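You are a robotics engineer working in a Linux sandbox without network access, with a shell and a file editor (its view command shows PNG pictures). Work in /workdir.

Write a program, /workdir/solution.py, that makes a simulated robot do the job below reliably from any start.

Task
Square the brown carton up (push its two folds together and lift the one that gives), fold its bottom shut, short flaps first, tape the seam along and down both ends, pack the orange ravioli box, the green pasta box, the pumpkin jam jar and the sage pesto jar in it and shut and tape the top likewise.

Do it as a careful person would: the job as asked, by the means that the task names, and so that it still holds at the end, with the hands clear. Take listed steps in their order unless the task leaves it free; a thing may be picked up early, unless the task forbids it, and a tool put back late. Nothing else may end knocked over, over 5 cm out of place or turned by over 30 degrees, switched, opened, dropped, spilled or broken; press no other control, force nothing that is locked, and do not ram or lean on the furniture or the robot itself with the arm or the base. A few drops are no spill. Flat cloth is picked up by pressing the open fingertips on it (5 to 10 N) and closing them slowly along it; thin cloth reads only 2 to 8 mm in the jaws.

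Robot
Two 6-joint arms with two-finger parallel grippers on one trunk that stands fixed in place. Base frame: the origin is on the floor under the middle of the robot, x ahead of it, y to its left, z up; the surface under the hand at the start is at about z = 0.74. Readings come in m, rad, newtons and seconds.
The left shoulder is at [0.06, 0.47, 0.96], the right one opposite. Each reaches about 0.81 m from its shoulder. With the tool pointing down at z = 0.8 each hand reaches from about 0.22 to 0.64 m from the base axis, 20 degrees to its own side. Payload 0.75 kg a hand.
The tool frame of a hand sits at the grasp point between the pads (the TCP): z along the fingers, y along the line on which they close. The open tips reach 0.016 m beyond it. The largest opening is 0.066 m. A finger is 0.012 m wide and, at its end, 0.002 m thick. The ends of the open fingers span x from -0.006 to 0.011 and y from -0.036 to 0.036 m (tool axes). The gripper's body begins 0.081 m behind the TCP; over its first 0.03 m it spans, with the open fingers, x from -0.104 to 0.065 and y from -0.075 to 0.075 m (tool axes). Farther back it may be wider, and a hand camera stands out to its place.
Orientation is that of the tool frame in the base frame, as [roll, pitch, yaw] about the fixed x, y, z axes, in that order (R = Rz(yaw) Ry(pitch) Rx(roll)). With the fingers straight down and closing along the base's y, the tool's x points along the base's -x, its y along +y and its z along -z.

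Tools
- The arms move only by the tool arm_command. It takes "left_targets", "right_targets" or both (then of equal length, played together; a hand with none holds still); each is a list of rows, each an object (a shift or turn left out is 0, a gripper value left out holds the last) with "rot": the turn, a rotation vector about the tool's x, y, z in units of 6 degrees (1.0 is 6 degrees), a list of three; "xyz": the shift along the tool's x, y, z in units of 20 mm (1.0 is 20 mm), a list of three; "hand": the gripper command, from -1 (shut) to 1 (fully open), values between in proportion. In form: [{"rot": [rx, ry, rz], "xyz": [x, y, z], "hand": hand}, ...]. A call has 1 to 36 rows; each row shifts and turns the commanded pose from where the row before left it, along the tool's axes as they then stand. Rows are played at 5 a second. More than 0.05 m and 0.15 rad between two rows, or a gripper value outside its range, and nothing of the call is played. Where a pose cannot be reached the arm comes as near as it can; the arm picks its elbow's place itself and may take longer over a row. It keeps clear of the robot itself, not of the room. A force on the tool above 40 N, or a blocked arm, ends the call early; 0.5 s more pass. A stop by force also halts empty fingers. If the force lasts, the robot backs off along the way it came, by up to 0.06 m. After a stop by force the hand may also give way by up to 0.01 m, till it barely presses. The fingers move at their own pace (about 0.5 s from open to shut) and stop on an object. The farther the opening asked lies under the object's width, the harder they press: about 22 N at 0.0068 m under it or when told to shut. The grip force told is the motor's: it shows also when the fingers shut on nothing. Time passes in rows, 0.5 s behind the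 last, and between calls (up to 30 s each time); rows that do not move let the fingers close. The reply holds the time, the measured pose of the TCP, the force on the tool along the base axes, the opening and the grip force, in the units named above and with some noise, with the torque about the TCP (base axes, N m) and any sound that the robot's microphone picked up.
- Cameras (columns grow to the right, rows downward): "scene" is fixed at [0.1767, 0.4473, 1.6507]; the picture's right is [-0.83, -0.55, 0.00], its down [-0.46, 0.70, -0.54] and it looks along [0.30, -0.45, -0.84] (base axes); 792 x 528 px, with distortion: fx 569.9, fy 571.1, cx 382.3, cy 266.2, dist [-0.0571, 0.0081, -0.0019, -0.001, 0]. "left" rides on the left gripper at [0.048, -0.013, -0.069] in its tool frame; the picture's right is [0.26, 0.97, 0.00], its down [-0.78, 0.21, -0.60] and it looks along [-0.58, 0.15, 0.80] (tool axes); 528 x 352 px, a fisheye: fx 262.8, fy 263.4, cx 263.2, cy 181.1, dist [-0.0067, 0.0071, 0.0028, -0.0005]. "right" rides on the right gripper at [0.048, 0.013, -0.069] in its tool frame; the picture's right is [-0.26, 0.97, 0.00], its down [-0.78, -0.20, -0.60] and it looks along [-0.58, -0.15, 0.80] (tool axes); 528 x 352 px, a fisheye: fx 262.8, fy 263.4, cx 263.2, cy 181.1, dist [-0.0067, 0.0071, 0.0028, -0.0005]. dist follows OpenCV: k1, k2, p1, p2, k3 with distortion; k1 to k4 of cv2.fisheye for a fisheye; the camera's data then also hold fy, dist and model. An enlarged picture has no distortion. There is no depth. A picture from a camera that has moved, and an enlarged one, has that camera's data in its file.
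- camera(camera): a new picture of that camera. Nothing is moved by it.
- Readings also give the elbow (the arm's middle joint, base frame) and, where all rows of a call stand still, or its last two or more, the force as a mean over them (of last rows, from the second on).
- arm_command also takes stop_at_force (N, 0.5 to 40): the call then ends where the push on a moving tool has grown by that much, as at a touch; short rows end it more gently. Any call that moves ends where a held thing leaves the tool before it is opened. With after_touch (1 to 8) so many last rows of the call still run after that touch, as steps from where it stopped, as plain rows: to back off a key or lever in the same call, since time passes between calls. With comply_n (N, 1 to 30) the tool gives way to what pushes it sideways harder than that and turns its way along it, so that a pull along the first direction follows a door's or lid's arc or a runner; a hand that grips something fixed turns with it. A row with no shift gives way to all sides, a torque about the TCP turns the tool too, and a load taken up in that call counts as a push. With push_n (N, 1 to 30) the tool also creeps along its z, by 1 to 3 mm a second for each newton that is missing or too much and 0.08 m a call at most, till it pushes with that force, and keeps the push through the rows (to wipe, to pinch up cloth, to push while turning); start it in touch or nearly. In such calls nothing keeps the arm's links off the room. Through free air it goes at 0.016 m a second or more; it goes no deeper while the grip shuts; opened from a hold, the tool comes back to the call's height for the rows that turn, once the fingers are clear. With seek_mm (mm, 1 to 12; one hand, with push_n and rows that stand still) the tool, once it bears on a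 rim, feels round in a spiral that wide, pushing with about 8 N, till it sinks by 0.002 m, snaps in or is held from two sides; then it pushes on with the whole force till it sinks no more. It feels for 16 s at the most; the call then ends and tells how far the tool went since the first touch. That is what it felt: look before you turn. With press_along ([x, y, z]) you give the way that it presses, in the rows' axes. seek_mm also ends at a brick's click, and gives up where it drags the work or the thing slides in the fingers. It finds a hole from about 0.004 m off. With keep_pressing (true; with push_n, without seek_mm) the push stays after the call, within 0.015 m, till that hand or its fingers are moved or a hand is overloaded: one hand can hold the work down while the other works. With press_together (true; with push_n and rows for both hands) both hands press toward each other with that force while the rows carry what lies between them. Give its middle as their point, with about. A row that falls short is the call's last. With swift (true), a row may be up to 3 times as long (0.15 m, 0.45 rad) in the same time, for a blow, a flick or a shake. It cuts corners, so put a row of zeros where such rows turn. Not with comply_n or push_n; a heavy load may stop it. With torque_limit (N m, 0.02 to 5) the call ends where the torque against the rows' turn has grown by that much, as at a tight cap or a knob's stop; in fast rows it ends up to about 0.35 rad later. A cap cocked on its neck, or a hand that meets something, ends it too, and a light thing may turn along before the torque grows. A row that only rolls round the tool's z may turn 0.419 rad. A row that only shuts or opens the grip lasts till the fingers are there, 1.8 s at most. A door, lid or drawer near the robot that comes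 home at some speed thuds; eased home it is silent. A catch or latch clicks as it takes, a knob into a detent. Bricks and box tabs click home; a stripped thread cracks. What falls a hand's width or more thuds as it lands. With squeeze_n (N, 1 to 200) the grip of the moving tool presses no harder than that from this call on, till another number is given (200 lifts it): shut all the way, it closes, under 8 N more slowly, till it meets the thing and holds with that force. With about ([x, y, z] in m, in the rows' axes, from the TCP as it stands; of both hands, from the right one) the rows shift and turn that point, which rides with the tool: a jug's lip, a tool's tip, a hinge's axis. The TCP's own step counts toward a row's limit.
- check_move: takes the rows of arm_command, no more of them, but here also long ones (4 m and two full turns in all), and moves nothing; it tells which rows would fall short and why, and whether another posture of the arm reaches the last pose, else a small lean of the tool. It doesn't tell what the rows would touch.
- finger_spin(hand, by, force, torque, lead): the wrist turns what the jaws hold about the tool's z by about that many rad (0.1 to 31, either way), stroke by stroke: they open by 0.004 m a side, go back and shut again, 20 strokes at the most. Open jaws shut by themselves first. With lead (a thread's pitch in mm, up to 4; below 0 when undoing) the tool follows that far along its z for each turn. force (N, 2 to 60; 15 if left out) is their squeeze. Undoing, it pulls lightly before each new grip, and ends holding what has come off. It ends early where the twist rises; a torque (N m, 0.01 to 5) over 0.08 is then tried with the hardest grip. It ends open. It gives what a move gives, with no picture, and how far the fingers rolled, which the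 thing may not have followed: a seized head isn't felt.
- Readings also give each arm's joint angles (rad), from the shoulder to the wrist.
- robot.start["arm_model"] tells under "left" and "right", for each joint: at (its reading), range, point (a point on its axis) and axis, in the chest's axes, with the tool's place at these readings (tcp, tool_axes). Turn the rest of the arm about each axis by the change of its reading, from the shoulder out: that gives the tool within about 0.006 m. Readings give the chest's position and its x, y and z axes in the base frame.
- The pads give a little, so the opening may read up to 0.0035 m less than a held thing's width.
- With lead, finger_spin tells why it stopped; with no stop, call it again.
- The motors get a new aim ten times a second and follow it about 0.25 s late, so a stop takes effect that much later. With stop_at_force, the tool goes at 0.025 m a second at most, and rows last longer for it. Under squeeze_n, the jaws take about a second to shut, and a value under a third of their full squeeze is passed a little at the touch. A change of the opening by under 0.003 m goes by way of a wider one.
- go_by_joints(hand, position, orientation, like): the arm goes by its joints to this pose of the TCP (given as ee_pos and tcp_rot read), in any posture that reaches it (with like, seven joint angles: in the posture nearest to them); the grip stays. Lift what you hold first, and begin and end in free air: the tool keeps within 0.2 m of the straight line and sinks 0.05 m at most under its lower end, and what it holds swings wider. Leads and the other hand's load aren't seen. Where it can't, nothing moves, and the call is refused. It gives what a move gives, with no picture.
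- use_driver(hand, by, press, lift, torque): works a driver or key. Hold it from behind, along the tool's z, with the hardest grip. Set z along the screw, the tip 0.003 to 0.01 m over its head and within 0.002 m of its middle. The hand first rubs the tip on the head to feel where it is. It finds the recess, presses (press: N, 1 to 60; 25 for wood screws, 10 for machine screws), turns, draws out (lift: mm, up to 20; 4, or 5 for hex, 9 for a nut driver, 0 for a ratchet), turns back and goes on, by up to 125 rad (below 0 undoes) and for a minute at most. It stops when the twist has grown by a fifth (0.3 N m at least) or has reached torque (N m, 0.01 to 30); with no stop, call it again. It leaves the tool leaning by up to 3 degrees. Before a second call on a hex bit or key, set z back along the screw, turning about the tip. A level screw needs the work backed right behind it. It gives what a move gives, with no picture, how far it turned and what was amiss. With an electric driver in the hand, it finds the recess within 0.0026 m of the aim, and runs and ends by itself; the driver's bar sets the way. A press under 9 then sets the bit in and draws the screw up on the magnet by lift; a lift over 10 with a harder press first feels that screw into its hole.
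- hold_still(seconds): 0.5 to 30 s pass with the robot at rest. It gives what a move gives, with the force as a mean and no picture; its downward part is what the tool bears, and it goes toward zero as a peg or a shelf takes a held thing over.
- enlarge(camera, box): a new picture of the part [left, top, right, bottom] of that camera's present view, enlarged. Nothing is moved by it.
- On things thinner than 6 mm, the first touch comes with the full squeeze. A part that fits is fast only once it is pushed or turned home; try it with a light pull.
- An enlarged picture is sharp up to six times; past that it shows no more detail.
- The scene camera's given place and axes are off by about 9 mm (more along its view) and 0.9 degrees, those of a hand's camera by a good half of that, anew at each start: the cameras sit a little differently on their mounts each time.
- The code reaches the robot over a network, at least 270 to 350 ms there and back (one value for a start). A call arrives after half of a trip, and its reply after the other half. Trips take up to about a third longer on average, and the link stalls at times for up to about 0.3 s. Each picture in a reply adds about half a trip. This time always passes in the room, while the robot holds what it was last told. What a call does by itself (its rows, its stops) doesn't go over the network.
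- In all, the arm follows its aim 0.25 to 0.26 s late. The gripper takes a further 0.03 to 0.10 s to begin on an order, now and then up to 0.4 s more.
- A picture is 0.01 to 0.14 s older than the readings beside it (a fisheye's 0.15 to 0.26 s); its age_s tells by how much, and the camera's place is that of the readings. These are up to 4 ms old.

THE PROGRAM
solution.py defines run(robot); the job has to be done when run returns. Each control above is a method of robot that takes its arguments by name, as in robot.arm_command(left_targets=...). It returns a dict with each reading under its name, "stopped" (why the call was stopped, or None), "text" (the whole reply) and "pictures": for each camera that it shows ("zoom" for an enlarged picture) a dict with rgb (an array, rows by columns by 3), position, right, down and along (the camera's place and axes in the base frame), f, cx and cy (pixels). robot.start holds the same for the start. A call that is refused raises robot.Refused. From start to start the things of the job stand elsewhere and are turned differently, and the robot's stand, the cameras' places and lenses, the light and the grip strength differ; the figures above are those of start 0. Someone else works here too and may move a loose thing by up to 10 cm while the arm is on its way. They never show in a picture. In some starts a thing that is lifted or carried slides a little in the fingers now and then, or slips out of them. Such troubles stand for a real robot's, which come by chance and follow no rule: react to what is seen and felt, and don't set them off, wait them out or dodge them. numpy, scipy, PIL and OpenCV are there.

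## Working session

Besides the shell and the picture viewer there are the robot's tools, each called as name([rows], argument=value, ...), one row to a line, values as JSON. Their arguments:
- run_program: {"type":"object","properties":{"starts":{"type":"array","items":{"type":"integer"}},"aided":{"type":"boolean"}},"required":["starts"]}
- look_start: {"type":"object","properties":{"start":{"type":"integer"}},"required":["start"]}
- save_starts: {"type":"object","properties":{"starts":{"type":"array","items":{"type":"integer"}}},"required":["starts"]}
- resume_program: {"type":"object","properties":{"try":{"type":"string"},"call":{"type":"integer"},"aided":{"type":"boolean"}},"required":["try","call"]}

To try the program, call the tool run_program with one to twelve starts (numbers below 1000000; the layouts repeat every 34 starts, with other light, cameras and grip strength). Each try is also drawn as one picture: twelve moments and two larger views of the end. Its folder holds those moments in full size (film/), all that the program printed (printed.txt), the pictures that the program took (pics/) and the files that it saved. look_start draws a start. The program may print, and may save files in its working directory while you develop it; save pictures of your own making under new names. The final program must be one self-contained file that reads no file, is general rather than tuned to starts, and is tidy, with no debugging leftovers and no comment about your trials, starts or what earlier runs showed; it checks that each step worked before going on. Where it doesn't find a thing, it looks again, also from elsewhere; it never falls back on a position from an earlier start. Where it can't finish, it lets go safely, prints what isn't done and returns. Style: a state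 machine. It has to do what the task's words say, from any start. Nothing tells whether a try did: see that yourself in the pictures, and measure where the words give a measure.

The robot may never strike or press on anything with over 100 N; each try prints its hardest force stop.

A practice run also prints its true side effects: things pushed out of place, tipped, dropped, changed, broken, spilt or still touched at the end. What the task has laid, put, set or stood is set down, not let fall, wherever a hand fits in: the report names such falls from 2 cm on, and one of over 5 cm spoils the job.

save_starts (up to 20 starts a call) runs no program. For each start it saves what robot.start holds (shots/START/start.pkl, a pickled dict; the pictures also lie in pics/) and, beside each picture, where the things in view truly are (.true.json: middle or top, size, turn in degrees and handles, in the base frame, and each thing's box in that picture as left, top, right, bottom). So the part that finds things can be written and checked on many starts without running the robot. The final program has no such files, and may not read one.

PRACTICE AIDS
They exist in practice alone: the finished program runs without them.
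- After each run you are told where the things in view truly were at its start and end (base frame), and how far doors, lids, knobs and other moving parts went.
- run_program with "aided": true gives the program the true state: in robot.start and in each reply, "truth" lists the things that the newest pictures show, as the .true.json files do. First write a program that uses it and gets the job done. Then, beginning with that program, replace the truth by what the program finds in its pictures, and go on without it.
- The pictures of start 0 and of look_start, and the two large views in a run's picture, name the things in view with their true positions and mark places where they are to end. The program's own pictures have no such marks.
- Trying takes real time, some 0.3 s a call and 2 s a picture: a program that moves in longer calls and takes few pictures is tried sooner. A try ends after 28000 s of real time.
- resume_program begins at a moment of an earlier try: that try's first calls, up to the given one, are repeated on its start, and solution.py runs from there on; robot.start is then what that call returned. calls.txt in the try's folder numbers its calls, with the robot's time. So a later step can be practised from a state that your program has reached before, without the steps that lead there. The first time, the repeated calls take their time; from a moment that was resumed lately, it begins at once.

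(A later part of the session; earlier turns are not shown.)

run_program(starts=[14,5,3,9,23,27,0,1], aided=true)

```text
start 14: the program ran to its end; ended at 431 s after 200 calls; force stops 0; side effects: pc carton left is still touched; pc carton left bottom is still touched; picture: runs/058_start14/film.png
truly, at the start (base frame, m): brown carton middle [0.369, -0.03, 0.742], turned -72.0 degrees; orange ravioli box middle [0.518, 0.282, 0.768], turned -83.0 degrees; brown carton inside top [0.327, -0.044, 0.818], turned -72.0 degrees; green pasta box middle [0.424, 0.271, 0.768], turned -83.0 degrees; pumpkin jam jar middle [0.314, 0.306, 0.772], turned -83.0 degrees; sage pesto jar middle [0.325, 0.211, 0.772], turned -83.0 degrees; gift board middle [0.414, 0.27, 0.744], turned -83.0 degrees; brown carton left wall middle [0.358, 0.004, 0.748], turned to 2.0 degrees (shut 90.0, open 0.0); brown carton left bottom flap middle [0.278, -0.023, 0.748], turned to 0.0 degrees (shut 90.0, open 0.0); brown carton front bottom flap middle [0.285, -0.058, 0.742], turned to 0.0 degrees (shut 90.0, open 0.0); brown carton left top flap middle [0.439, 0.031, 0.748], turned to 0.0 degrees (shut 90.0, open 0.0); brown carton front top flap middle [0.454, -0.002, 0.742], turned to 0.0 degrees (shut 90.0, open 0.0); brown carton back wall middle [0.417, -0.172, 0.751], turned to 178.0 degrees (shut 90.0, open 0.0); brown carton back bottom flap middle [0.332, -0.2, 0.751], turned to 0.0 degrees (shut 90.0, open 0.0); brown carton back top flap middle [0.501, -0.144, 0.751], turned to 0.0 degrees (shut 90.0, open 0.0); brown carton right bottom flap middle [0.347, -0.232, 0.744], turned to -0.0 degrees (shut 90.0, open 0.0)
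truly, at the end (base frame, m): brown carton middle [0.377, -0.188, 0.873], turned -34.0 degrees; orange ravioli box middle [0.518, 0.282, 0.768], turned -83.0 degrees; brown carton inside top [0.418, -0.123, 0.917], turned -34.0 degrees; green pasta box middle [0.424, 0.271, 0.768], turned -83.0 degrees; pumpkin jam jar middle [0.314, 0.306, 0.772], turned -83.0 degrees; sage pesto jar middle [0.325, 0.211, 0.772], turned -83.0 degrees; brown carton left bottom flap middle [0.358, -0.083, 0.903], turned to 107.7 degrees (shut 90.0, open 0.0); brown carton left wall middle [0.33, -0.063, 0.866], turned to 87.8 degrees (shut 90.0, open 0.0); brown carton front bottom flap middle [0.373, -0.184, 0.961], turned to 0.6 degrees (shut 90.0, open 0.0); brown carton back bottom flap middle [0.447, -0.086, 0.946], turned to 52.8 degrees (shut 90.0, open 0.0); brown carton left top flap middle [0.334, -0.066, 0.781], turned to 0.0 degrees (shut 90.0, open 0.0); brown carton back wall middle [0.468, -0.064, 0.873], turned to 92.2 degrees (shut 90.0, open 0.0); brown carton right bottom flap middle [0.482, -0.164, 0.925], turned to 88.7 degrees (shut 90.0, open 0.0); brown carton front top flap middle [0.381, -0.192, 0.784], turned to -1.8 degrees (shut 90.0, open 0.0); brown carton back top flap middle [0.47, -0.071, 0.784], turned to 6.6 degrees (shut 90.0, open 0.0); brown carton right wall middle [0.515, -0.189, 0.88], turned to 87.8 degrees (shut 90.0, open 0.0)
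truly, parts that move: brown carton left wall turns from 90 (shut) to 0 (open) degrees: 2 at the start, 2 to 135 on the way, 87.8 at the end; brown carton left bottom flap turns from 90 (shut) to 0 (open) degrees: 0 at the start, 0 to 136.6 on the way, 107.7 at the end; brown carton front bottom flap turns from 90 (shut) to 0 (open) degrees: 0 at the start, -1.9 to 12.4 on the way, 0.6 at the end; brown carton left top flap turns from 90 (shut) to 0 (open) degrees: 0 at the start, 0 to 0 on the way, 0 at the end; brown carton front top flap turns from 90 (shut) to 0 (open) degrees: 0 at the start, -5.5 to 2.6 on the way, -1.8 at the end; brown carton back wall turns from 90 (shut) to 0 (open) degrees: 178 at the start, 45 to 178 on the way, 92.2 at the end; brown carton back bottom flap turns from 90 (shut) to 0 (open) degrees: 0 at the start, -7.2 to 90.3 on the way, 52.8 at the end; brown carton back top flap turns from 90 (shut) to 0 (open) degrees: 0 at the start, 0 to 16.6 on the way, 6.6 at the end

start 5: the program ran to its end; ended at 597 s after 276 calls; force stops 0; side effects: none; picture: runs/058_start5/film.png
truly, at the start (base frame, m): brown carton middle [0.338, -0.119, 0.742], turned -107.0 degrees; orange ravioli box middle [0.347, 0.359, 0.768], turned 3.0 degrees; brown carton inside top [0.295, -0.106, 0.818], turned -107.0 degrees; green pasta box middle [0.352, 0.264, 0.768], turned 3.0 degrees; pumpkin jam jar middle [0.311, 0.157, 0.772], turned 3.0 degrees; sage pesto jar middle [0.407, 0.162, 0.772], turned 3.0 degrees; gift board middle [0.353, 0.254, 0.744], turned 3.0 degrees; brown carton left bottom flap middle [0.267, -0.06, 0.748], turned to 0.0 degrees (shut 90.0, open 0.0); brown carton left wall middle [0.348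, -0.085, 0.748], turned to 2.0 degrees (shut 90.0, open 0.0); brown carton front bottom flap middle [0.253, -0.093, 0.742], turned to 0.0 degrees (shut 90.0, open 0.0); brown carton left top flap middle [0.429, -0.11, 0.748], turned to 0.0 degrees (shut 90.0, open 0.0); brown carton front top flap middle [0.423, -0.145, 0.742], turned to 0.0 degrees (shut 90.0, open 0.0); brown carton back bottom flap middle [0.209, -0.236, 0.751], turned to 0.0 degrees (shut 90.0, open 0.0); brown carton back wall middle [0.294, -0.262, 0.751], turned to 178.0 degrees (shut 90.0, open 0.0); brown carton back top flap middle [0.379, -0.288, 0.751], turned to 0.0 degrees (shut 90.0, open 0.0)
truly, at the end (base frame, m): brown carton middle [0.527, -0.087, 0.866], turned 127.0 degrees; orange ravioli box middle [0.347, 0.359, 0.768], turned 3.0 degrees; brown carton inside top [0.466, -0.134, 0.911], turned 127.0 degrees; green pasta box middle [0.352, 0.264, 0.768], turned 3.0 degrees; pumpkin jam jar middle [0.311, 0.157, 0.772], turned 3.0 degrees; sage pesto jar middle [0.407, 0.162, 0.772], turned 3.0 degrees; brown carton right bottom flap middle [0.387, -0.022, 0.951], turned to 0.6 degrees (shut 90.0, open 0.0); brown carton back bottom flap middle [0.381, -0.133, 0.955], turned to 0.9 degrees (shut 90.0, open 0.0); brown carton right wall middle [0.386, -0.021, 0.866], turned to 69.7 degrees (shut 90.0, open 0.0); brown carton front bottom flap middle [0.528, -0.087, 0.955], turned to -1.0 degrees (shut 90.0, open 0.0); brown carton left bottom flap middle [0.521, -0.199, 0.951], turned to 1.3 degrees (shut 90.0, open 0.0); brown carton back wall middle [0.381, -0.134, 0.866], turned to 110.3 degrees (shut 90.0, open 0.0); brown carton right top flap middle [0.387, -0.021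, 0.782], turned to -0.0 degrees (shut 90.0, open 0.0); brown carton left wall middle [0.521, -0.199, 0.866], turned to 69.7 degrees (shut 90.0, open 0.0); brown carton back top flap middle [0.381, -0.134, 0.778], turned to 0.2 degrees (shut 90.0, open 0.0); brown carton front top flap middle [0.526, -0.087, 0.778], turned to 1.2 degrees (shut 90.0, open 0.0)
truly, parts that move: brown carton left bottom flap turns from 90 (shut) to 0 (open) degrees: 0 at the start, 0 to 9 on the way, 1.3 at the end; brown carton left wall turns from 90 (shut) to 0 (open) degrees: 2 at the start, 2 to 135 on the way, 69.7 at the end; brown carton front bottom flap turns from 90 (shut) to 0 (open) degrees: 0 at the start, -2.1 to 2.5 on the way, -1 at the end; brown carton left top flap turns from 90 (shut) to 0 (open) degrees: 0 at the start, -2.6 to 0 on the way, -1 at the end; brown carton front top flap turns from 90 (shut) to 0 (open) degrees: 0 at the start, -0.2 to 1.4 on the way, 1.2 at the end; brown carton back bottom flap turns from 90 (shut) to 0 (open) degrees: 0 at the start, -8.5 to 1.1 on the way, 0.9 at the end; brown carton back wall turns from 90 (shut) to 0 (open) degrees: 178 at the start, 45 to 178 on the way, 110.3 at the end; brown carton back top flap turns from 90 (shut) to 0 (open) degrees: 0 at the start, -2 to 1.2 on the way, 0.2 at the end

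start 3: the program ran to its end; ended at 463 s after 230 calls; force stops 0; side effects: none; picture: runs/058_start3/film.png
truly, at the start (base frame, m): brown carton middle [0.4, -0.055, 0.742], turned -106.0 degrees; orange ravioli box middle [0.375, 0.212, 0.768], turned 131.0 degrees; brown carton inside top [0.357, -0.043, 0.818], turned -106.0 degrees; green pasta box middle [0.446, 0.275, 0.768], turned 131.0 degrees; pumpkin jam jar middle [0.557, 0.307, 0.772], turned 131.0 degrees; sage pesto jar middle [0.494, 0.38, 0.772], turned 131.0 degrees; brown carton left bottom flap middle [0.328, 0.002, 0.748], turned to 0.0 degrees (shut 90.0, open 0.0); brown carton left wall middle [0.41, -0.021, 0.748], turned to 2.0 degrees (shut 90.0, open 0.0); brown carton front bottom flap middle [0.315, -0.03, 0.742], turned to 0.0 degrees (shut 90.0, open 0.0); brown carton left top flap middle [0.492, -0.044, 0.748], turned to 0.0 degrees (shut 90.0, open 0.0); brown carton back bottom flap middle [0.274, -0.175, 0.751], turned to 0.0 degrees (shut 90.0, open 0.0); brown carton back wall middle [0.359, -0.199, 0.751], turned to 178.0 degrees (shut 90.0, open 0.0); brown carton front top flap middle [0.486, -0.079, 0.742], turned to 0.0 degrees (shut 90.0, open 0.0); gift board middle [0.454, 0.281, 0.744], turned 131.0 degrees; brown carton back top flap middle [0.445, -0.223, 0.751], turned to 0.0 degrees (shut 90.0, open 0.0)
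truly, at the end (base frame, m): orange ravioli box middle [0.375, 0.213, 0.768], turned 131.0 degrees; brown carton inside top [0.279, 0.002, 0.818], turned -96.0 degrees; green pasta box middle [0.446, 0.275, 0.768], turned 131.0 degrees; pumpkin jam jar middle [0.557, 0.307, 0.772], turned 131.0 degrees; sage pesto jar middle [0.494, 0.38, 0.772], turned 131.0 degrees; brown carton left bottom flap middle [0.242, 0.041, 0.748], turned to 0.1 degrees (shut 90.0, open 0.0); brown carton back bottom flap middle [0.221, -0.143, 0.751], turned to 0.3 degrees (shut 90.0, open 0.0); brown carton front bottom flap middle [0.235, 0.006, 0.742], turned to 0.1 degrees (shut 90.0, open 0.0); brown carton left wall middle [0.327, 0.033, 0.748], turned to 2.0 degrees (shut 90.0, open 0.0); brown carton back wall middle [0.309, -0.152, 0.751], turned to 178.0 degrees (shut 90.0, open 0.0); brown carton left top flap middle [0.411, 0.024, 0.748], turned to 0.1 degrees (shut 90.0, open 0.0); brown carton back top flap middle [0.397, -0.16, 0.751], turned to 0.3 degrees (shut 90.0, open 0.0); brown carton front top flap middle [0.412, -0.011, 0.742], turned to 0.0 degrees (shut 90.0, open 0.0)
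truly, parts that move: brown carton left bottom flap turns from 90 (shut) to 0 (open) degrees: 0 at the start, 0 to 0.1 on the way, 0.1 at the end; brown carton left wall turns from 90 (shut) to 0 (open) degrees: 2 at the start, 2 to 2.1 on the way, 2 at the end; brown carton front bottom flap turns from 90 (shut) to 0 (open) degrees: 0 at the start, 0 to 0.1 on the way, 0.1 at the end; brown carton left top flap turns from 90 (shut) to 0 (open) degrees: 0 at the start, 0 to 0.1 on the way, 0.1 at the end; brown carton back bottom flap turns from 90 (shut) to 0 (open) degrees: 0 at the start, 0 to 0.3 on the way, 0.3 at the end; brown carton back wall turns from 90 (shut) to 0 (open) degrees: 178 at the start, 177.9 to 178 on the way, 178 at the end; brown carton front top flap turns from 90 (shut) to 0 (open) degrees: 0 at the start, 0 to 0.1 on the way, 0 at the end; brown carton back top flap turns from 90 (shut) to 0 (open) degrees: 0 at the start, 0 to 0.3 on the way, 0.3 at the end

start 9: the program ran to its end; ended at 530 s after 207 calls; force stops 1, the hardest at 40 N; side effects: pc carton front bottom is still touched; pc carton left bottom is still touched; pc carton back bottom is still touched; picture: runs/058_start9/film.png
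truly, at the start (base frame, m): brown carton middle [0.432, -0.074, 0.742], turned -103.0 degrees; orange ravioli box middle [0.586, 0.259, 0.768], turned -73.0 degrees; brown carton inside top [0.389, -0.064, 0.818], turned -103.0 degrees; green pasta box middle [0.495, 0.231, 0.768], turned -73.0 degrees; pumpkin jam jar middle [0.38, 0.245, 0.772], turned -73.0 degrees; sage pesto jar middle [0.409, 0.154, 0.772], turned -73.0 degrees; brown carton left bottom flap middle [0.357, -0.021, 0.748], turned to 0.0 degrees (shut 90.0, open 0.0); brown carton front bottom flap middle [0.346, -0.054, 0.742], turned to 0.0 degrees (shut 90.0, open 0.0); brown carton left wall middle [0.44, -0.04, 0.748], turned to 2.0 degrees (shut 90.0, open 0.0); brown carton back bottom flap middle [0.312, -0.2, 0.751], turned to 0.0 degrees (shut 90.0, open 0.0); brown carton left top flap middle [0.523, -0.059, 0.748], turned to 0.0 degrees (shut 90.0, open 0.0); brown carton back wall middle [0.399, -0.22, 0.751], turned to 178.0 degrees (shut 90.0, open 0.0); brown carton front top flap middle [0.519, -0.094, 0.742], turned to 0.0 degrees (shut 90.0, open 0.0); brown carton right bottom flap middle [0.308, -0.235, 0.744], turned to -0.0 degrees (shut 90.0, open 0.0); brown carton right wall middle [0.391, -0.255, 0.744], turned to 2.0 degrees (shut 90.0, open 0.0); gift board middle [0.485, 0.228, 0.744], turned -73.0 degrees
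truly, at the end (base frame, m): brown carton middle [0.305, -0.21, 0.866], turned -51.0 degrees; orange ravioli box middle [0.586, 0.259, 0.768], turned -73.0 degrees; brown carton inside top [0.365, -0.162, 0.911], turned -51.0 degrees; green pasta box middle [0.495, 0.231, 0.768], turned -73.0 degrees; pumpkin jam jar middle [0.38, 0.245, 0.772], turned -73.0 degrees; sage pesto jar middle [0.409, 0.154, 0.772], turned -73.0 degrees; brown carton front bottom flap middle [0.308, -0.208, 0.955], turned to 4.7 degrees (shut 90.0, open 0.0); brown carton right bottom flap middle [0.412, -0.22, 0.921], turned to 77.6 degrees (shut 90.0, open 0.0); brown carton left bottom flap middle [0.318, -0.104, 0.921], turned to 78.5 degrees (shut 90.0, open 0.0); brown carton back bottom flap middle [0.418, -0.118, 0.954], turned to 13.0 degrees (shut 90.0, open 0.0); brown carton back wall middle [0.425, -0.113, 0.866], turned to 89.9 degrees (shut 90.0, open 0.0); brown carton right wall middle [0.436, -0.248, 0.866], turned to 90.1 degrees (shut 90.0, open 0.0); brown carton left wall middle [0.295, -0.074, 0.866], turned to 90.0 degrees (shut 90.0, open 0.0); brown carton front top flap middle [0.307, -0.209, 0.778], turned to 3.2 degrees (shut 90.0, open 0.0); brown carton back top flap middle [0.425, -0.112, 0.778], turned to -1.1 degrees (shut 90.0, open 0.0); brown carton right top flap middle [0.435, -0.248, 0.781], turned to -0.0 degrees (shut 90.0, open 0.0)
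truly, parts that move: brown carton left bottom flap turns from 90 (shut) to 0 (open) degrees: 0 at the start, 0 to 120.3 on the way, 78.5 at the end; brown carton front bottom flap turns from 90 (shut) to 0 (open) degrees: 0 at the start, -2.1 to 4.7 on the way, 4.7 at the end; brown carton left wall turns from 90 (shut) to 0 (open) degrees: 2 at the start, 2 to 135 on the way, 90 at the end; brown carton back bottom flap turns from 90 (shut) to 0 (open) degrees: 0 at the start, -8.9 to 13.4 on the way, 13 at the end; brown carton left top flap turns from 90 (shut) to 0 (open) degrees: 0 at the start, 0 to 1.4 on the way, 1.3 at the end; brown carton back wall turns from 90 (shut) to 0 (open) degrees: 178 at the start, 45 to 178 on the way, 89.9 at the end; brown carton front top flap turns from 90 (shut) to 0 (open) degrees: 0 at the start, -1.3 to 3.3 on the way, 3.2 at the end; brown carton right bottom flap turns from 90 (shut) to 0 (open) degrees: -0 at the start, -0 to 119.5 on the way, 77.6 at the end

start 23: the program ran to its end; ended at 803 s after 468 calls; force stops 0; side effects: none; picture: runs/058_start23/film.png
truly, at the start (base frame, m): brown carton middle [0.331, -0.264, 0.742], turned -72.0 degrees; orange ravioli box middle [0.318, 0.152, 0.768], turned 77.0 degrees; brown carton inside top [0.289, -0.278, 0.818], turned -72.0 degrees; green pasta box middle [0.411, 0.131, 0.768], turned 77.0 degrees; pumpkin jam jar middle [0.502, 0.06, 0.772], turned 77.0 degrees; sage pesto jar middle [0.524, 0.154, 0.772], turned 77.0 degrees; gift board middle [0.42, 0.129, 0.744], turned 77.0 degrees; brown carton back top flap middle [0.463, -0.378, 0.751], turned to 0.0 degrees (shut 90.0, open 0.0); brown carton back wall middle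 [0.379, -0.406, 0.751], turned to 178.0 degrees (shut 90.0, open 0.0); brown carton front top flap middle [0.415, -0.235, 0.742], turned to 0.0 degrees (shut 90.0, open 0.0); brown carton left top flap middle [0.401, -0.203, 0.748], turned to 0.0 degrees (shut 90.0, open 0.0); brown carton left wall middle [0.32, -0.23, 0.748], turned to 2.0 degrees (shut 90.0, open 0.0); brown carton back bottom flap middle [0.295, -0.434, 0.751], turned to 0.0 degrees (shut 90.0, open 0.0); brown carton front bottom flap middle [0.247, -0.292, 0.742], turned to 0.0 degrees (shut 90.0, open 0.0); brown carton left bottom flap middle [0.24, -0.257, 0.748], turned to 0.0 degrees (shut 90.0, open 0.0); carton leaflet middle [0.701, -0.276, 0.873], turned -108.0 degrees
truly, at the end (base frame, m): brown carton middle [0.451, -0.19, 0.792], turned -69.0 degrees; orange ravioli box middle [0.318, 0.152, 0.768], turned 77.0 degrees; green pasta box middle [0.411, 0.131, 0.768], turned 77.0 degrees; pumpkin jam jar middle [0.502, 0.06, 0.772], turned 77.0 degrees; sage pesto jar middle [0.524, 0.154, 0.772], turned 77.0 degrees; brown carton left top flap middle [0.34, -0.114, 0.877], turned to 0.0 degrees (shut 90.0, open 0.0); brown carton back top flap middle [0.307, -0.246, 0.882], turned to -0.8 degrees (shut 90.0, open 0.0); brown carton right top flap middle [0.419, -0.323, 0.877], turned to -0.0 degrees (shut 90.0, open 0.0); brown carton left wall middle [0.339, -0.114, 0.793], turned to 89.2 degrees (shut 90.0, open 0.0); brown carton back wall middle [0.307, -0.246, 0.793], turned to 90.8 degrees (shut 90.0, open 0.0); brown carton front top flap middle [0.482, -0.178, 0.86], turned to -62.7 degrees (shut 90.0, open 0.0); brown carton left bottom flap middle [0.353, -0.149, 0.746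], turned to 89.7 degrees (shut 90.0, open 0.0); brown carton right wall middle [0.418, -0.323, 0.793], turned to 89.2 degrees (shut 90.0, open 0.0); gift board middle [0.42, 0.129, 0.744], turned 77.0 degrees; brown carton right bottom flap middle [0.405, -0.287, 0.746], turned to 89.7 degrees (shut 90.0, open 0.0); brown carton front bottom flap middle [0.415, -0.204, 0.742], turned to 89.9 degrees (shut 90.0, open 0.0)
truly, parts that move: brown carton back top flap turns from 90 (shut) to 0 (open) degrees: 0 at the start, -1.8 to 4 on the way, -0.8 at the end; brown carton back wall turns from 90 (shut) to 0 (open) degrees: 178 at the start, 45 to 178 on the way, 90.8 at the end; brown carton front top flap turns from 90 (shut) to 0 (open) degrees: 0 at the start, -107.3 to 2.2 on the way, -62.7 at the end; brown carton left top flap turns from 90 (shut) to 0 (open) degrees: 0 at the start, 0 to 0 on the way, 0 at the end; brown carton left wall turns from 90 (shut) to 0 (open) degrees: 2 at the start, 2 to 135 on the way, 89.2 at the end; brown carton back bottom flap turns from 90 (shut) to 0 (open) degrees: 0 at the start, -5.4 to 90.3 on the way, 90 at the end; brown carton front bottom flap turns from 90 (shut) to 0 (open) degrees: 0 at the start, -1.9 to 90.4 on the way, 89.9 at the end; brown carton left bottom flap turns from 90 (shut) to 0 (open) degrees: 0 at the start, 0 to 128.3 on the way, 89.7 at the end

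start 27: the program ran to its end; ended at 759 s after 439 calls; force stops 0; side effects: none; picture: runs/058_start27/film.png
truly, at the start (base frame, m): brown carton middle [0.404, -0.111, 0.742], turned -95.0 degrees; orange ravioli box middle [0.455, 0.133, 0.768], turned 97.0 degrees; brown carton inside top [0.36, -0.107, 0.818], turned -95.0 degrees; green pasta box middle [0.55, 0.144, 0.768], turned 97.0 degrees; pumpkin jam jar middle [0.66, 0.11, 0.772], turned 97.0 degrees; sage pesto jar middle [0.648, 0.205, 0.772], turned 97.0 degrees; brown carton left bottom flap middle [0.323, -0.068, 0.748], turned to 0.0 degrees (shut 90.0, open 0.0); brown carton front bottom flap middle [0.316, -0.103, 0.742], turned to 0.0 degrees (shut 90.0, open 0.0); gift board middle [0.56, 0.146, 0.744], turned 97.0 degrees; brown carton left wall middle [0.407, -0.076, 0.748], turned to 2.0 degrees (shut 90.0, open 0.0); brown carton back bottom flap middle [0.302, -0.252, 0.751], turned to 0.0 degrees (shut 90.0, open 0.0); brown carton back wall middle [0.39, -0.261, 0.751], turned to 178.0 degrees (shut 90.0, open 0.0); brown carton right bottom flap middle [0.302, -0.288, 0.744], turned to -0.0 degrees (shut 90.0, open 0.0); brown carton left top flap middle [0.492, -0.084, 0.748], turned to 0.0 degrees (shut 90.0, open 0.0); brown carton front top flap middle [0.493, -0.119, 0.742], turned to 0.0 degrees (shut 90.0, open 0.0); brown carton right wall middle [0.387, -0.296, 0.744], turned to 2.0 degrees (shut 90.0, open 0.0)
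truly, at the end (base frame, m): brown carton middle [0.475, -0.194, 0.792], turned -77.0 degrees; orange ravioli box middle [0.455, 0.133, 0.768], turned 97.0 degrees; green pasta box middle [0.55, 0.144, 0.768], turned 97.0 degrees; pumpkin jam jar middle [0.66, 0.11, 0.772], turned 97.0 degrees; sage pesto jar middle [0.648, 0.205, 0.772], turned 97.0 degrees; brown carton left top flap middle [0.375, -0.099, 0.878], turned to 0.0 degrees (shut 90.0, open 0.0); brown carton back top flap middle [0.325, -0.222, 0.882], turned to 1.4 degrees (shut 90.0, open 0.0); brown carton right top flap middle [0.425, -0.317, 0.878], turned to 0.1 degrees (shut 90.0, open 0.0); brown carton left wall middle [0.375, -0.099, 0.793], turned to 92.2 degrees (shut 90.0, open 0.0); brown carton back wall middle [0.324, -0.223, 0.793], turned to 87.8 degrees (shut 90.0, open 0.0); brown carton front top flap middle [0.508, -0.187, 0.86], turned to -62.9 degrees (shut 90.0, open 0.0); brown carton left bottom flap middle [0.381, -0.137, 0.746], turned to 89.7 degrees (shut 90.0, open 0.0); brown carton right wall middle [0.424, -0.318, 0.793], turned to 92.2 degrees (shut 90.0, open 0.0); brown carton back bottom flap middle [0.361, -0.214, 0.742], turned to 89.9 degrees (shut 90.0, open 0.0); brown carton right bottom flap middle [0.417, -0.28, 0.746], turned to 89.7 degrees (shut 90.0, open 0.0); brown carton front bottom flap middle [0.438, -0.203, 0.742], turned to 89.8 degrees (shut 90.0, open 0.0)
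truly, parts that move: brown carton left bottom flap turns from 90 (shut) to 0 (open) degrees: 0 at the start, 0 to 130.6 on the way, 89.7 at the end; brown carton front bottom flap turns from 90 (shut) to 0 (open) degrees: 0 at the start, -2.2 to 90.3 on the way, 89.8 at the end; brown carton left wall turns from 90 (shut) to 0 (open) degrees: 2 at the start, 2 to 134.2 on the way, 92.2 at the end; brown carton back bottom flap turns from 90 (shut) to 0 (open) degrees: 0 at the start, -8.2 to 90.3 on the way, 89.9 at the end; brown carton back wall turns from 90 (shut) to 0 (open) degrees: 178 at the start, 45.8 to 178 on the way, 87.8 at the end; brown carton right bottom flap turns from 90 (shut) to 0 (open) degrees: -0 at the start, -0 to 127.6 on the way, 89.7 at the end; brown carton left top flap turns from 90 (shut) to 0 (open) degrees: 0 at the start, 0 to 0 on the way, 0 at the end; brown carton front top flap turns from 90 (shut) to 0 (open) degrees: 0 at the start, -107.6 to 1.4 on the way, -62.9 at the end

start 0: the program ran to its end; ended at 1143 s after 646 calls; force stops 2, the hardest at 40 N; side effects: none; picture: runs/058_start0/film.png
truly, at the start (base frame, m): brown carton middle [0.499, -0.138, 0.742], turned -97.0 degrees; orange ravioli box middle [0.463, 0.136, 0.768], turned 169.0 degrees; brown carton inside top [0.455, -0.132, 0.818], turned -97.0 degrees; green pasta box middle [0.481, 0.229, 0.768], turned 169.0 degrees; pumpkin jam jar middle [0.548, 0.323, 0.772], turned 169.0 degrees; sage pesto jar middle [0.454, 0.342, 0.772], turned 169.0 degrees; gift board middle [0.483, 0.239, 0.744], turned 169.0 degrees; brown carton left bottom flap middle [0.419, -0.092, 0.748], turned to 0.0 degrees (shut 90.0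, open 0.0); brown carton front bottom flap middle [0.411, -0.127, 0.742], turned to 0.0 degrees (shut 90.0, open 0.0); brown carton back bottom flap middle [0.392, -0.275, 0.751], turned to 0.0 degrees (shut 90.0, open 0.0); brown carton left wall middle [0.503, -0.103, 0.748], turned to 2.0 degrees (shut 90.0, open 0.0); brown carton back wall middle [0.481, -0.286, 0.751], turned to 178.0 degrees (shut 90.0, open 0.0); brown carton left top flap middle [0.588, -0.113, 0.748], turned to 0.0 degrees (shut 90.0, open 0.0); brown carton front top flap middle [0.587, -0.148, 0.742], turned to 0.0 degrees (shut 90.0, open 0.0); brown carton back top flap middle [0.569, -0.297, 0.751], turned to 0.0 degrees (shut 90.0, open 0.0)
truly, at the end (base frame, m): brown carton middle [0.48, -0.205, 0.792], turned -79.0 degrees; orange ravioli box middle [0.466, 0.165, 0.768], turned 171.0 degrees; green pasta box middle [0.48, 0.246, 0.768], turned 171.0 degrees; pumpkin jam jar middle [0.543, 0.341, 0.772], turned 171.0 degrees; sage pesto jar middle [0.448, 0.357, 0.772], turned 171.0 degrees; brown carton left top flap middle [0.384, -0.106, 0.877], turned to 1.1 degrees (shut 90.0, open 0.0); brown carton back top flap middle [0.328, -0.226, 0.882], turned to -0.3 degrees (shut 90.0, open 0.0); brown carton right top flap middle [0.424, -0.325, 0.877], turned to 0.7 degrees (shut 90.0, open 0.0); brown carton left wall middle [0.383, -0.105, 0.793], turned to 92.4 degrees (shut 90.0, open 0.0); brown carton back wall middle [0.328, -0.226, 0.793], turned to 87.6 degrees (shut 90.0, open 0.0); brown carton right wall middle [0.424, -0.325, 0.793], turned to 92.4 degrees (shut 90.0, open 0.0); brown carton front top flap middle [0.512, -0.199, 0.863], turned to -58.6 degrees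 (shut 90.0, open 0.0); brown carton left bottom flap middle [0.389, -0.143, 0.746], turned to 89.7 degrees (shut 90.0, open 0.0); brown carton back bottom flap middle [0.365, -0.219, 0.742], turned to 89.9 degrees (shut 90.0, open 0.0); brown carton right bottom flap middle [0.419, -0.288, 0.746], turned to 89.7 degrees (shut 90.0, open 0.0); brown carton front bottom flap middle [0.442, -0.212, 0.742], turned to 89.9 degrees (shut 90.0, open 0.0)
truly, parts that move: brown carton left bottom flap turns from 90 (shut) to 0 (open) degrees: 0 at the start, 0 to 131.5 on the way, 89.7 at the end; brown carton front bottom flap turns from 90 (shut) to 0 (open) degrees: 0 at the start, -1.4 to 90.3 on the way, 89.9 at the end; brown carton back bottom flap turns from 90 (shut) to 0 (open) degrees: 0 at the start, -8.7 to 90.3 on the way, 89.9 at the end; brown carton left wall turns from 90 (shut) to 0 (open) degrees: 2 at the start, 2 to 135 on the way, 92.4 at the end; brown carton back wall turns from 90 (shut) to 0 (open) degrees: 178 at the start, 45 to 178 on the way, 87.6 at the end; brown carton left top flap turns from 90 (shut) to 0 (open) degrees: 0 at the start, -0.2 to 3.2 on the way, 1.1 at the end; brown carton front top flap turns from 90 (shut) to 0 (open) degrees: 0 at the start, -100.6 to 19.2 on the way, -58.6 at the end; brown carton back top flap turns from 90 (shut) to 0 (open) degrees: 0 at the start, -12.2 to 2.3 on the way, -0.3 at the end

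start 1: the program ran to its end; ended at 974 s after 561 calls; force stops 0; side effects: none; picture: runs/058_start1/film.png
truly, at the start (base frame, m): brown carton middle [0.34, -0.163, 0.742], turned -75.0 degrees; orange ravioli box middle [0.569, 0.083, 0.768], turned -94.0 degrees; brown carton inside top [0.297, -0.175, 0.818], turned -75.0 degrees; green pasta box middle [0.474, 0.089, 0.768], turned -94.0 degrees; pumpkin jam jar middle [0.373, 0.145, 0.772], turned -94.0 degrees; sage pesto jar middle [0.366, 0.049, 0.772], turned -94.0 degrees; brown carton back wall middle [0.38, -0.307, 0.751], turned to 178.0 degrees (shut 90.0, open 0.0); brown carton left wall middle [0.331, -0.129, 0.748], turned to 2.0 degrees (shut 90.0, open 0.0); brown carton front bottom flap middle [0.255, -0.186, 0.742], turned to 0.0 degrees (shut 90.0, open 0.0); brown carton front top flap middle [0.426, -0.139, 0.742], turned to 0.0 degrees (shut 90.0, open 0.0); brown carton back bottom flap middle [0.294, -0.331, 0.751], turned to 0.0 degrees (shut 90.0, open 0.0); brown carton back top flap middle [0.466, -0.284, 0.751], turned to 0.0 degrees (shut 90.0, open 0.0); brown carton left bottom flap middle [0.249, -0.151, 0.748], turned to 0.0 degrees (shut 90.0, open 0.0); brown carton left top flap middle [0.413, -0.106, 0.748], turned to 0.0 degrees (shut 90.0, open 0.0); gift board middle [0.464, 0.09, 0.744], turned -94.0 degrees; carton leaflet middle [0.676, -0.268, 0.873], turned -105.0 degrees
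truly, at the end (base frame, m): brown carton middle [0.476, -0.202, 0.792], turned -78.0 degrees; orange ravioli box middle [0.569, 0.083, 0.768], turned -94.0 degrees; green pasta box middle [0.474, 0.089, 0.768], turned -94.0 degrees; pumpkin jam jar middle [0.373, 0.145, 0.772], turned -94.0 degrees; sage pesto jar middle [0.366, 0.049, 0.772], turned -94.0 degrees; brown carton left top flap middle [0.377, -0.107, 0.878], turned to 0.0 degrees (shut 90.0, open 0.0); brown carton back top flap middle [0.325, -0.231, 0.883], turned to -1.1 degrees (shut 90.0, open 0.0); brown carton right top flap middle [0.426, -0.326, 0.878], turned to -0.0 degrees (shut 90.0, open 0.0); brown carton left wall middle [0.377, -0.107, 0.793], turned to 91.5 degrees (shut 90.0, open 0.0); brown carton back wall middle [0.325, -0.231, 0.794], turned to 88.5 degrees (shut 90.0, open 0.0); brown carton front top flap middle [0.509, -0.195, 0.862], turned to -59.3 degrees (shut 90.0, open 0.0); brown carton left bottom flap middle [0.383, -0.145, 0.746], turned to 89.7 degrees (shut 90.0, open 0.0); brown carton right wall middle [0.424, -0.326, 0.793], turned to 91.5 degrees (shut 90.0, open 0.0); brown carton back bottom flap middle [0.362, -0.223, 0.743], turned to 89.8 degrees (shut 90.0, open 0.0); gift board middle [0.464, 0.09, 0.744], turned -94.0 degrees; brown carton right bottom flap middle [0.417, -0.288, 0.746], turned to 89.7 degrees (shut 90.0, open 0.0)
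truly, parts that move: brown carton back wall turns from 90 (shut) to 0 (open) degrees: 178 at the start, 45 to 178 on the way, 88.5 at the end; brown carton left wall turns from 90 (shut) to 0 (open) degrees: 2 at the start, 2 to 135 on the way, 91.5 at the end; brown carton front bottom flap turns from 90 (shut) to 0 (open) degrees: 0 at the start, -2.7 to 90.4 on the way, 89.4 at the end; brown carton front top flap turns from 90 (shut) to 0 (open) degrees: 0 at the start, -101.7 to 3.3 on the way, -59.3 at the end; brown carton back bottom flap turns from 90 (shut) to 0 (open) degrees: 0 at the start, -8.4 to 90.3 on the way, 89.8 at the end; brown carton back top flap turns from 90 (shut) to 0 (open) degrees: 0 at the start, -2.6 to 7 on the way, -1.1 at the end; brown carton left bottom flap turns from 90 (shut) to 0 (open) degrees: 0 at the start, 0 to 132.2 on the way, 89.7 at the end; brown carton left top flap turns from 90 (shut) to 0 (open) degrees: 0 at the start, 0 to 0 on the way, 0 at the end
```

```bash
cd /workdir; ./o 058_start3 . 24 130 | cut -c1-120; ./o 058_start5 deep 22 130; ./o 058_start9 eased 42 140
```

```text
--- runs/058_start3
 carton [380 -127 746] -16 off [-21 73] -16 2 [0 0 0 0]
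 carton [376 -124 746] -4 off [-3 3] 0 2 [0 0 0 0]
[37] planted 5 378 lw=2 | [380 -119 746] -3 t0
[40] span 14.0 [3 -1 3] [2 -1 1] [-1 15 8] [-7 -21 5] lw=2 | [382 -119 746] -3 t0
[42] given 3 99 [2 12 6] [-1 -11 -6] lw=2 | [384 -113 792] -2 t14
[46] given 33 100 [-6 6 3] [0 -0 -8] lw=2 | [386 -114 746] -2 t0
[50] given 41 100 [-4 4 3] [0 0 -7] lw=2 | [386 -114 746] -2 t0
 carton [380 -76 746] -6 off [3 48] -2 2 [0 0 0 0]
== square_up done [57] 112s lw=2 | [380 -76 746] -6 t0
[58] goal [-15 -30 0] 6.0 lw=2 | [380 -76 746] -6 t0
 carton [366 -105 746] 1 off [2 1] 1 2 [0 0 0 0]
[87] planted 8 378 lw=2 | [370 -99 746] 2 t0
[90] planted 7 377 lw=2 | [372 -97 746] 3 t0
[93] planted 7 376 lw=2 | [372 -97 746] 3 t0
[96] span 18.0 [3 -5 6] [3 4 2] [-2 12 5] [-4 -18 3] lw=2 | [372 -94 746] 3 t0
[98] given 5 97 [-2 11 5] [-0 -12 -5] lw=2 | [374 -87 792] 3 t14
[102] given 33 101 [-5 5 3] [-0 -0 -7] lw=2 | [370 -80 746] 3 t0
[106] given 40 100 [-6 6 3] [-1 -1 -7] lw=2 | [370 -80 746] 3 t0
 carton [331 -67 746] -9 off [-35 38] -10 2 [0 0 0 0]
== square_up done [113] 225s lw=2 | [331 -67 746] -9 tNone
[114] goal [15 -30 0] 6.0 lw=2 | [331 -68 746] -9 tNone
 carton [343 -95 746] -4 off [-3 2] 0 2 [0 0 0 0]
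[143] planted 5 379 lw=2 | [346 -87 746] -3 t0
[146] span 14.0 [5 0 4] [3 1 1] [-0 12 6] [-5 -16 6] lw=2 | [348 -86 746] -2 t0
--- runs/058_start5
[51] deep 167 lw=135 | [344 -194 915] 0 t64
[59] eased [-0 3 4] [-5 -5 4] lw=98 | [340 -125 847] 1 t15
 carton [338 -134 814] 1 off [0 -3] -4 71 [0 0 0 0]
== square_up done [67] 200s lw=71 | [338 -134 814] 1 t0
[71] astride 24 lw=71 | [338 -134 814] 1 t0
[76] swung 2 bbf=-3 lw=80 | [348 -123 947] 13 t94
[79] down bbf=-3 lw=80 | [354 -119 886] 13 t89
== stand_up done [80] 226s bbf=-3 lw=80 | [354 -119 886] 13 t89
 carton [353 -100 866] 14 off [-13 64] -1 79 [0 -1 0 0]
== line_up done [91] 245s lw=79 | [353 -100 866] 14 t90
 carton [349 -146 866] 42 off [-6 4] -3 81 [1 -1 0 0]
[104] pushed lw=104 | [365 -170 867] 41 t90
== line_up done [106] 270s lw=104 | [365 -170 867] 41 t90
 carton [361 -166 866] 41 off [5 -10] -1 99 [1 -1 0 0]
[119] pushed lw=87 | [373 -181 868] 38 t91
== line_up done [121] 295s lw=87 | [373 -181 868] 38 t91
 carton [370 -183 866] 38 off [1 -9] -3 87 [0 -1 0 0]
== line_up done [132] 314s lw=87 | [370 -183 866] 38 t90
 carton [355 -152 866] 42 off [-1 -2] -2 87 [1 -1 0 0]
== line_up done [137] 319s lw=87 | [355 -152 866] 42 t90
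[148] bent lw=65 | [394 -107 866] 72 t90
 carton [396 -107 866] 73 off [41 45] 30 67 [2 -1 0 1]
--- runs/058_start9
[43] eased [4 -1 4] [-7 -5 -1] lw=12 | [422 -114 759] -14 t0
 carton [422 -114 759] -14 off [-6 -22] -2 12 [0 0 0 0]
== square_up done [51] 171s lw=12 | [422 -114 759] -14 tNone
[52] goal [0 -15 0] 6.0 lw=12 | [422 -114 759] -14 tNone
 carton [420 -129 748] -10 off [-2 0] -1 3 [0 0 0 0]
[78] planted 4 382 lw=3 | [424 -121 748] -11 t0
[81] span 19.0 [4 6 0] [3 2 1] [7 11 1] [-6 -18 4] lw=3 | [425 -119 748] -11 t0
[83] given 23 100 [2 3 -1] [-1 -4 -6] lw=43 | [422 -112 798] -10 t0
[88] deep 172 lw=135 | [415 -132 913] -10 t67
[96] eased [4 -0 2] [-4 -3 2] lw=99 | [427 -64 841] -8 t12
 carton [426 -69 817] -8 off [2 0] 2 80 [0 0 0 0]
== square_up done [104] 353s lw=80 | [426 -69 817] -8 t0
[110] astride 30 lw=80 | [426 -69 817] -8 t0
[115] swung 3 bbf=-2 lw=76 | [355 -162 907] 12 t93
[118] down bbf=4 btf=4 lw=76 | [365 -163 874] 12 t94
== stand_up done [119] 380s bbf=4 btf=4 lw=76 | [365 -163 874] 12 t94
 carton [359 -166 866] 12 off [-6 -1] -3 76 [0 1 0 0]
== line_up done [130] 398s lw=76 | [359 -166 866] 12 t90
 carton [364 -152 866] 42 off [9 -3] -3 78 [-1 1 0 0]
[143] pushed lw=103 | [386 -172 867] 40 t89
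== line_up done [145] 422s lw=103 | [386 -172 867] 40 t89
 carton [385 -170 866] 40 off [12 -4] -2 99 [-1 0 0 0]
== line_up done [156] 441s lw=99 | [385 -170 866] 40 t90
 carton [368 -154 866] 42 off [13 -5] -2 90 [-1 0 0 0]
== line_up done [161] 445s lw=90 | [368 -154 866] 42 t90
[172] bent lw=88 rbf=119 | [382 -172 866] 41 t90
 carton [383 -173 866] 41 off [15 -18] -1 88 [-1 0 0 70]
== fold_short_flap done [179] 478s lw=88 rbf=70 | [383 -173 866] 41 t90
[188] bent lbf=120 lw=87 rbf=70 | [369 -160 876] 40 t89
 carton [372 -163 866] 39 off [-12 10] -2 87 [0 0 72 70]
== fold_short_flap done [195] 511s lbf=72 lw=87 rbf=70 | [372 -163 866] 39 t90
== fold_short_flap done [195] 511s lbf=72 lw=87 rbf=70 | [372 -163 866] 39 t90
[203] held 45 [-3 -3 35] [3 3 11] btf=3 lbf=78 lw=87 rbf=77 | [372 -160 866] 39 t90
 ! 207 [] row 3 (right hand):  40 N (the reading
TROUBLE a long flap jams
```

```bash
cd /workdir && ./o 058_start14 eased 30 150; for s in 23 27 0 1; do echo "- $s"; grep -h "eased\|deep\|square_up done\|! .* N\|TROU" runs/058_start$s/out.txt | tr -s ' '| cut -c1-100; grep -c "line_up done" runs/058_start$s/out.txt; done
```

```text
--- runs/058_start14
[47] eased [2 -2 4] [-9 -9 1] lw=91 | [377 -31 840] 13 t12
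 carton [376 -41 814] 14 off [2 -3] -4 70 [0 0 0 0]
== square_up done [55] 183s lw=70 | [376 -41 814] 14 t0
[59] astride 18 lw=70 | [376 -41 814] 14 t0
[64] swung 3 bbf=-3 lw=80 | [343 -128 948] 9 t97
[67] down bbf=-3 lw=80 | [350 -123 888] 9 t92
== stand_up done [68] 210s bbf=-3 lw=80 | [350 -123 888] 9 t92
 carton [345 -114 866] 6 off [-20 51] -9 80 [0 -1 0 0]
== line_up done [79] 230s lw=80 | [345 -114 866] 6 t90
 carton [346 -147 866] 37 off [-10 3] -7 84 [1 -1 0 0]
== line_up done [90] 248s lw=84 | [346 -147 866] 37 t90
 carton [352 -156 866] 38 off [-3 -7] -7 86 [1 -1 0 0]
== line_up done [101] 267s lw=86 | [352 -156 866] 38 t90
 carton [354 -158 866] 37 off [-1 -8] -7 88 [1 -1 0 0]
== line_up done [112] 285s lw=88 | [354 -158 866] 37 t90
 carton [354 -160 866] 37 off [-1 -10] -7 88 [1 -1 0 0]
== line_up done [117] 290s lw=88 | [354 -160 866] 37 t90
[128] bent lw=88 rbf=121 | [362 -172 866] 37 t90
 carton [362 -172 866] 37 off [8 -12] 0 87 [1 -1 0 73]
== fold_short_flap done [135] 324s lw=87 rbf=73 | [362 -172 866] 37 t90
[144] bent lbf=137 lw=88 rbf=73 | [364 -169 867] 34 t90
 carton [362 -166 866] 35 off [-1 6] -2 87 [-1 -1 82 73]
== fold_short_flap done [151] 359s lbf=82 lw=87 rbf=73 | [362 -166 866] 35 t90
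== fold_short_flap done [151] 359s lbf=82 lw=87 rbf=73 | [362 -166 866] 35 t90
[160] held 49 [-1 2 23] [1 3 7] btf=2 fbf=2 lw=87 rbf=82 | [367 -175 866] 35 t90
[170] far [-9 0 0] fbf=5 ftf=2 lbf=93 | [362 -176 866] 35 t90
 carton [364 -174 866] 35 off [2 -8] 1 90 [1 90 90 90]
== fold_far_flap done [175] 393s | [364 -174 866] 35 t90
[186] near [1 -1 0] btf=16 fbf=10 ftf=-6 | [425 -134 874] 64 t91
== fold_near_flap done [186] 409s btf=16 fbf=10 ftf=-6 | [425 -134 874] 64 t91
- 23
[44] deep 169 lw=135 | [ 372 -277 918] 18 t66 e [-2 -1 3] [ 1 -6 -1]
[52] eased [1200 100 100] [ 7. -1. 6.] lw=91 | [ 351 -208 837] 18 t11 e [ 4 4 -2] [ 2 -2 3]
== square_up done [60] 194s lw=80 | [ 350 -206 817] 18 t0
3
- 27
[34] deep 162 lw=134 | [ 406 -182 915] -10 t66 e [1 0 2] [-1 -2 0]
[42] eased [2. 4. 4.] [-7. -5. 6.] | [ 414 -114 840] -6 t12 e [ 3 4 -3] [ 2 -3 3]
== square_up done [50] 170s lw=67 | [ 410 -122 813] -6 t0
4
- 0
== square_up done [59] 117s lw=2 | [ 472 -121 746] 7 t0
== square_up done [113] 228s lw=2 | [464 -82 746] -5 t0
== square_up done [160] 330s lw=2 | [400 -78 746] -3 t0
[205] deep 166 lw=135 | [ 385 -108 913] -5 t66 e [ 0 -2 3] [ 0 -4 -3]
[213] eased [0. 1. 3.] [-8. -7. 2.] lw=95 | [392 -42 844] -5 t14 e [1 1 1] [ 0 -3 1]
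== square_up done [221] 517s lw=72 | [390 -50 815] -5 t0
 ! 316 [] stopped in row 2 (left hand): the force on the tool passed its limit at 40 N (the readings
 ! 317 [] stopped in row 4 (left hand): the force on the tool passed its limit at 40 N (the readings
3
- 1
[34] deep 163 lw=135 | [ 366 -233 916] 17 t63 e [ 0 -1 -1] [ 1 -5 1]
[42] eased [ 0. -1. 4.] [ -700 -1800 400] lw=96 | [ 353 -166 843] 12 t13 e [2 1 1] [ 3 -2 3]
== square_up done [50] 176s lw=82 | [ 353 -161 818] 11 t0
9
```

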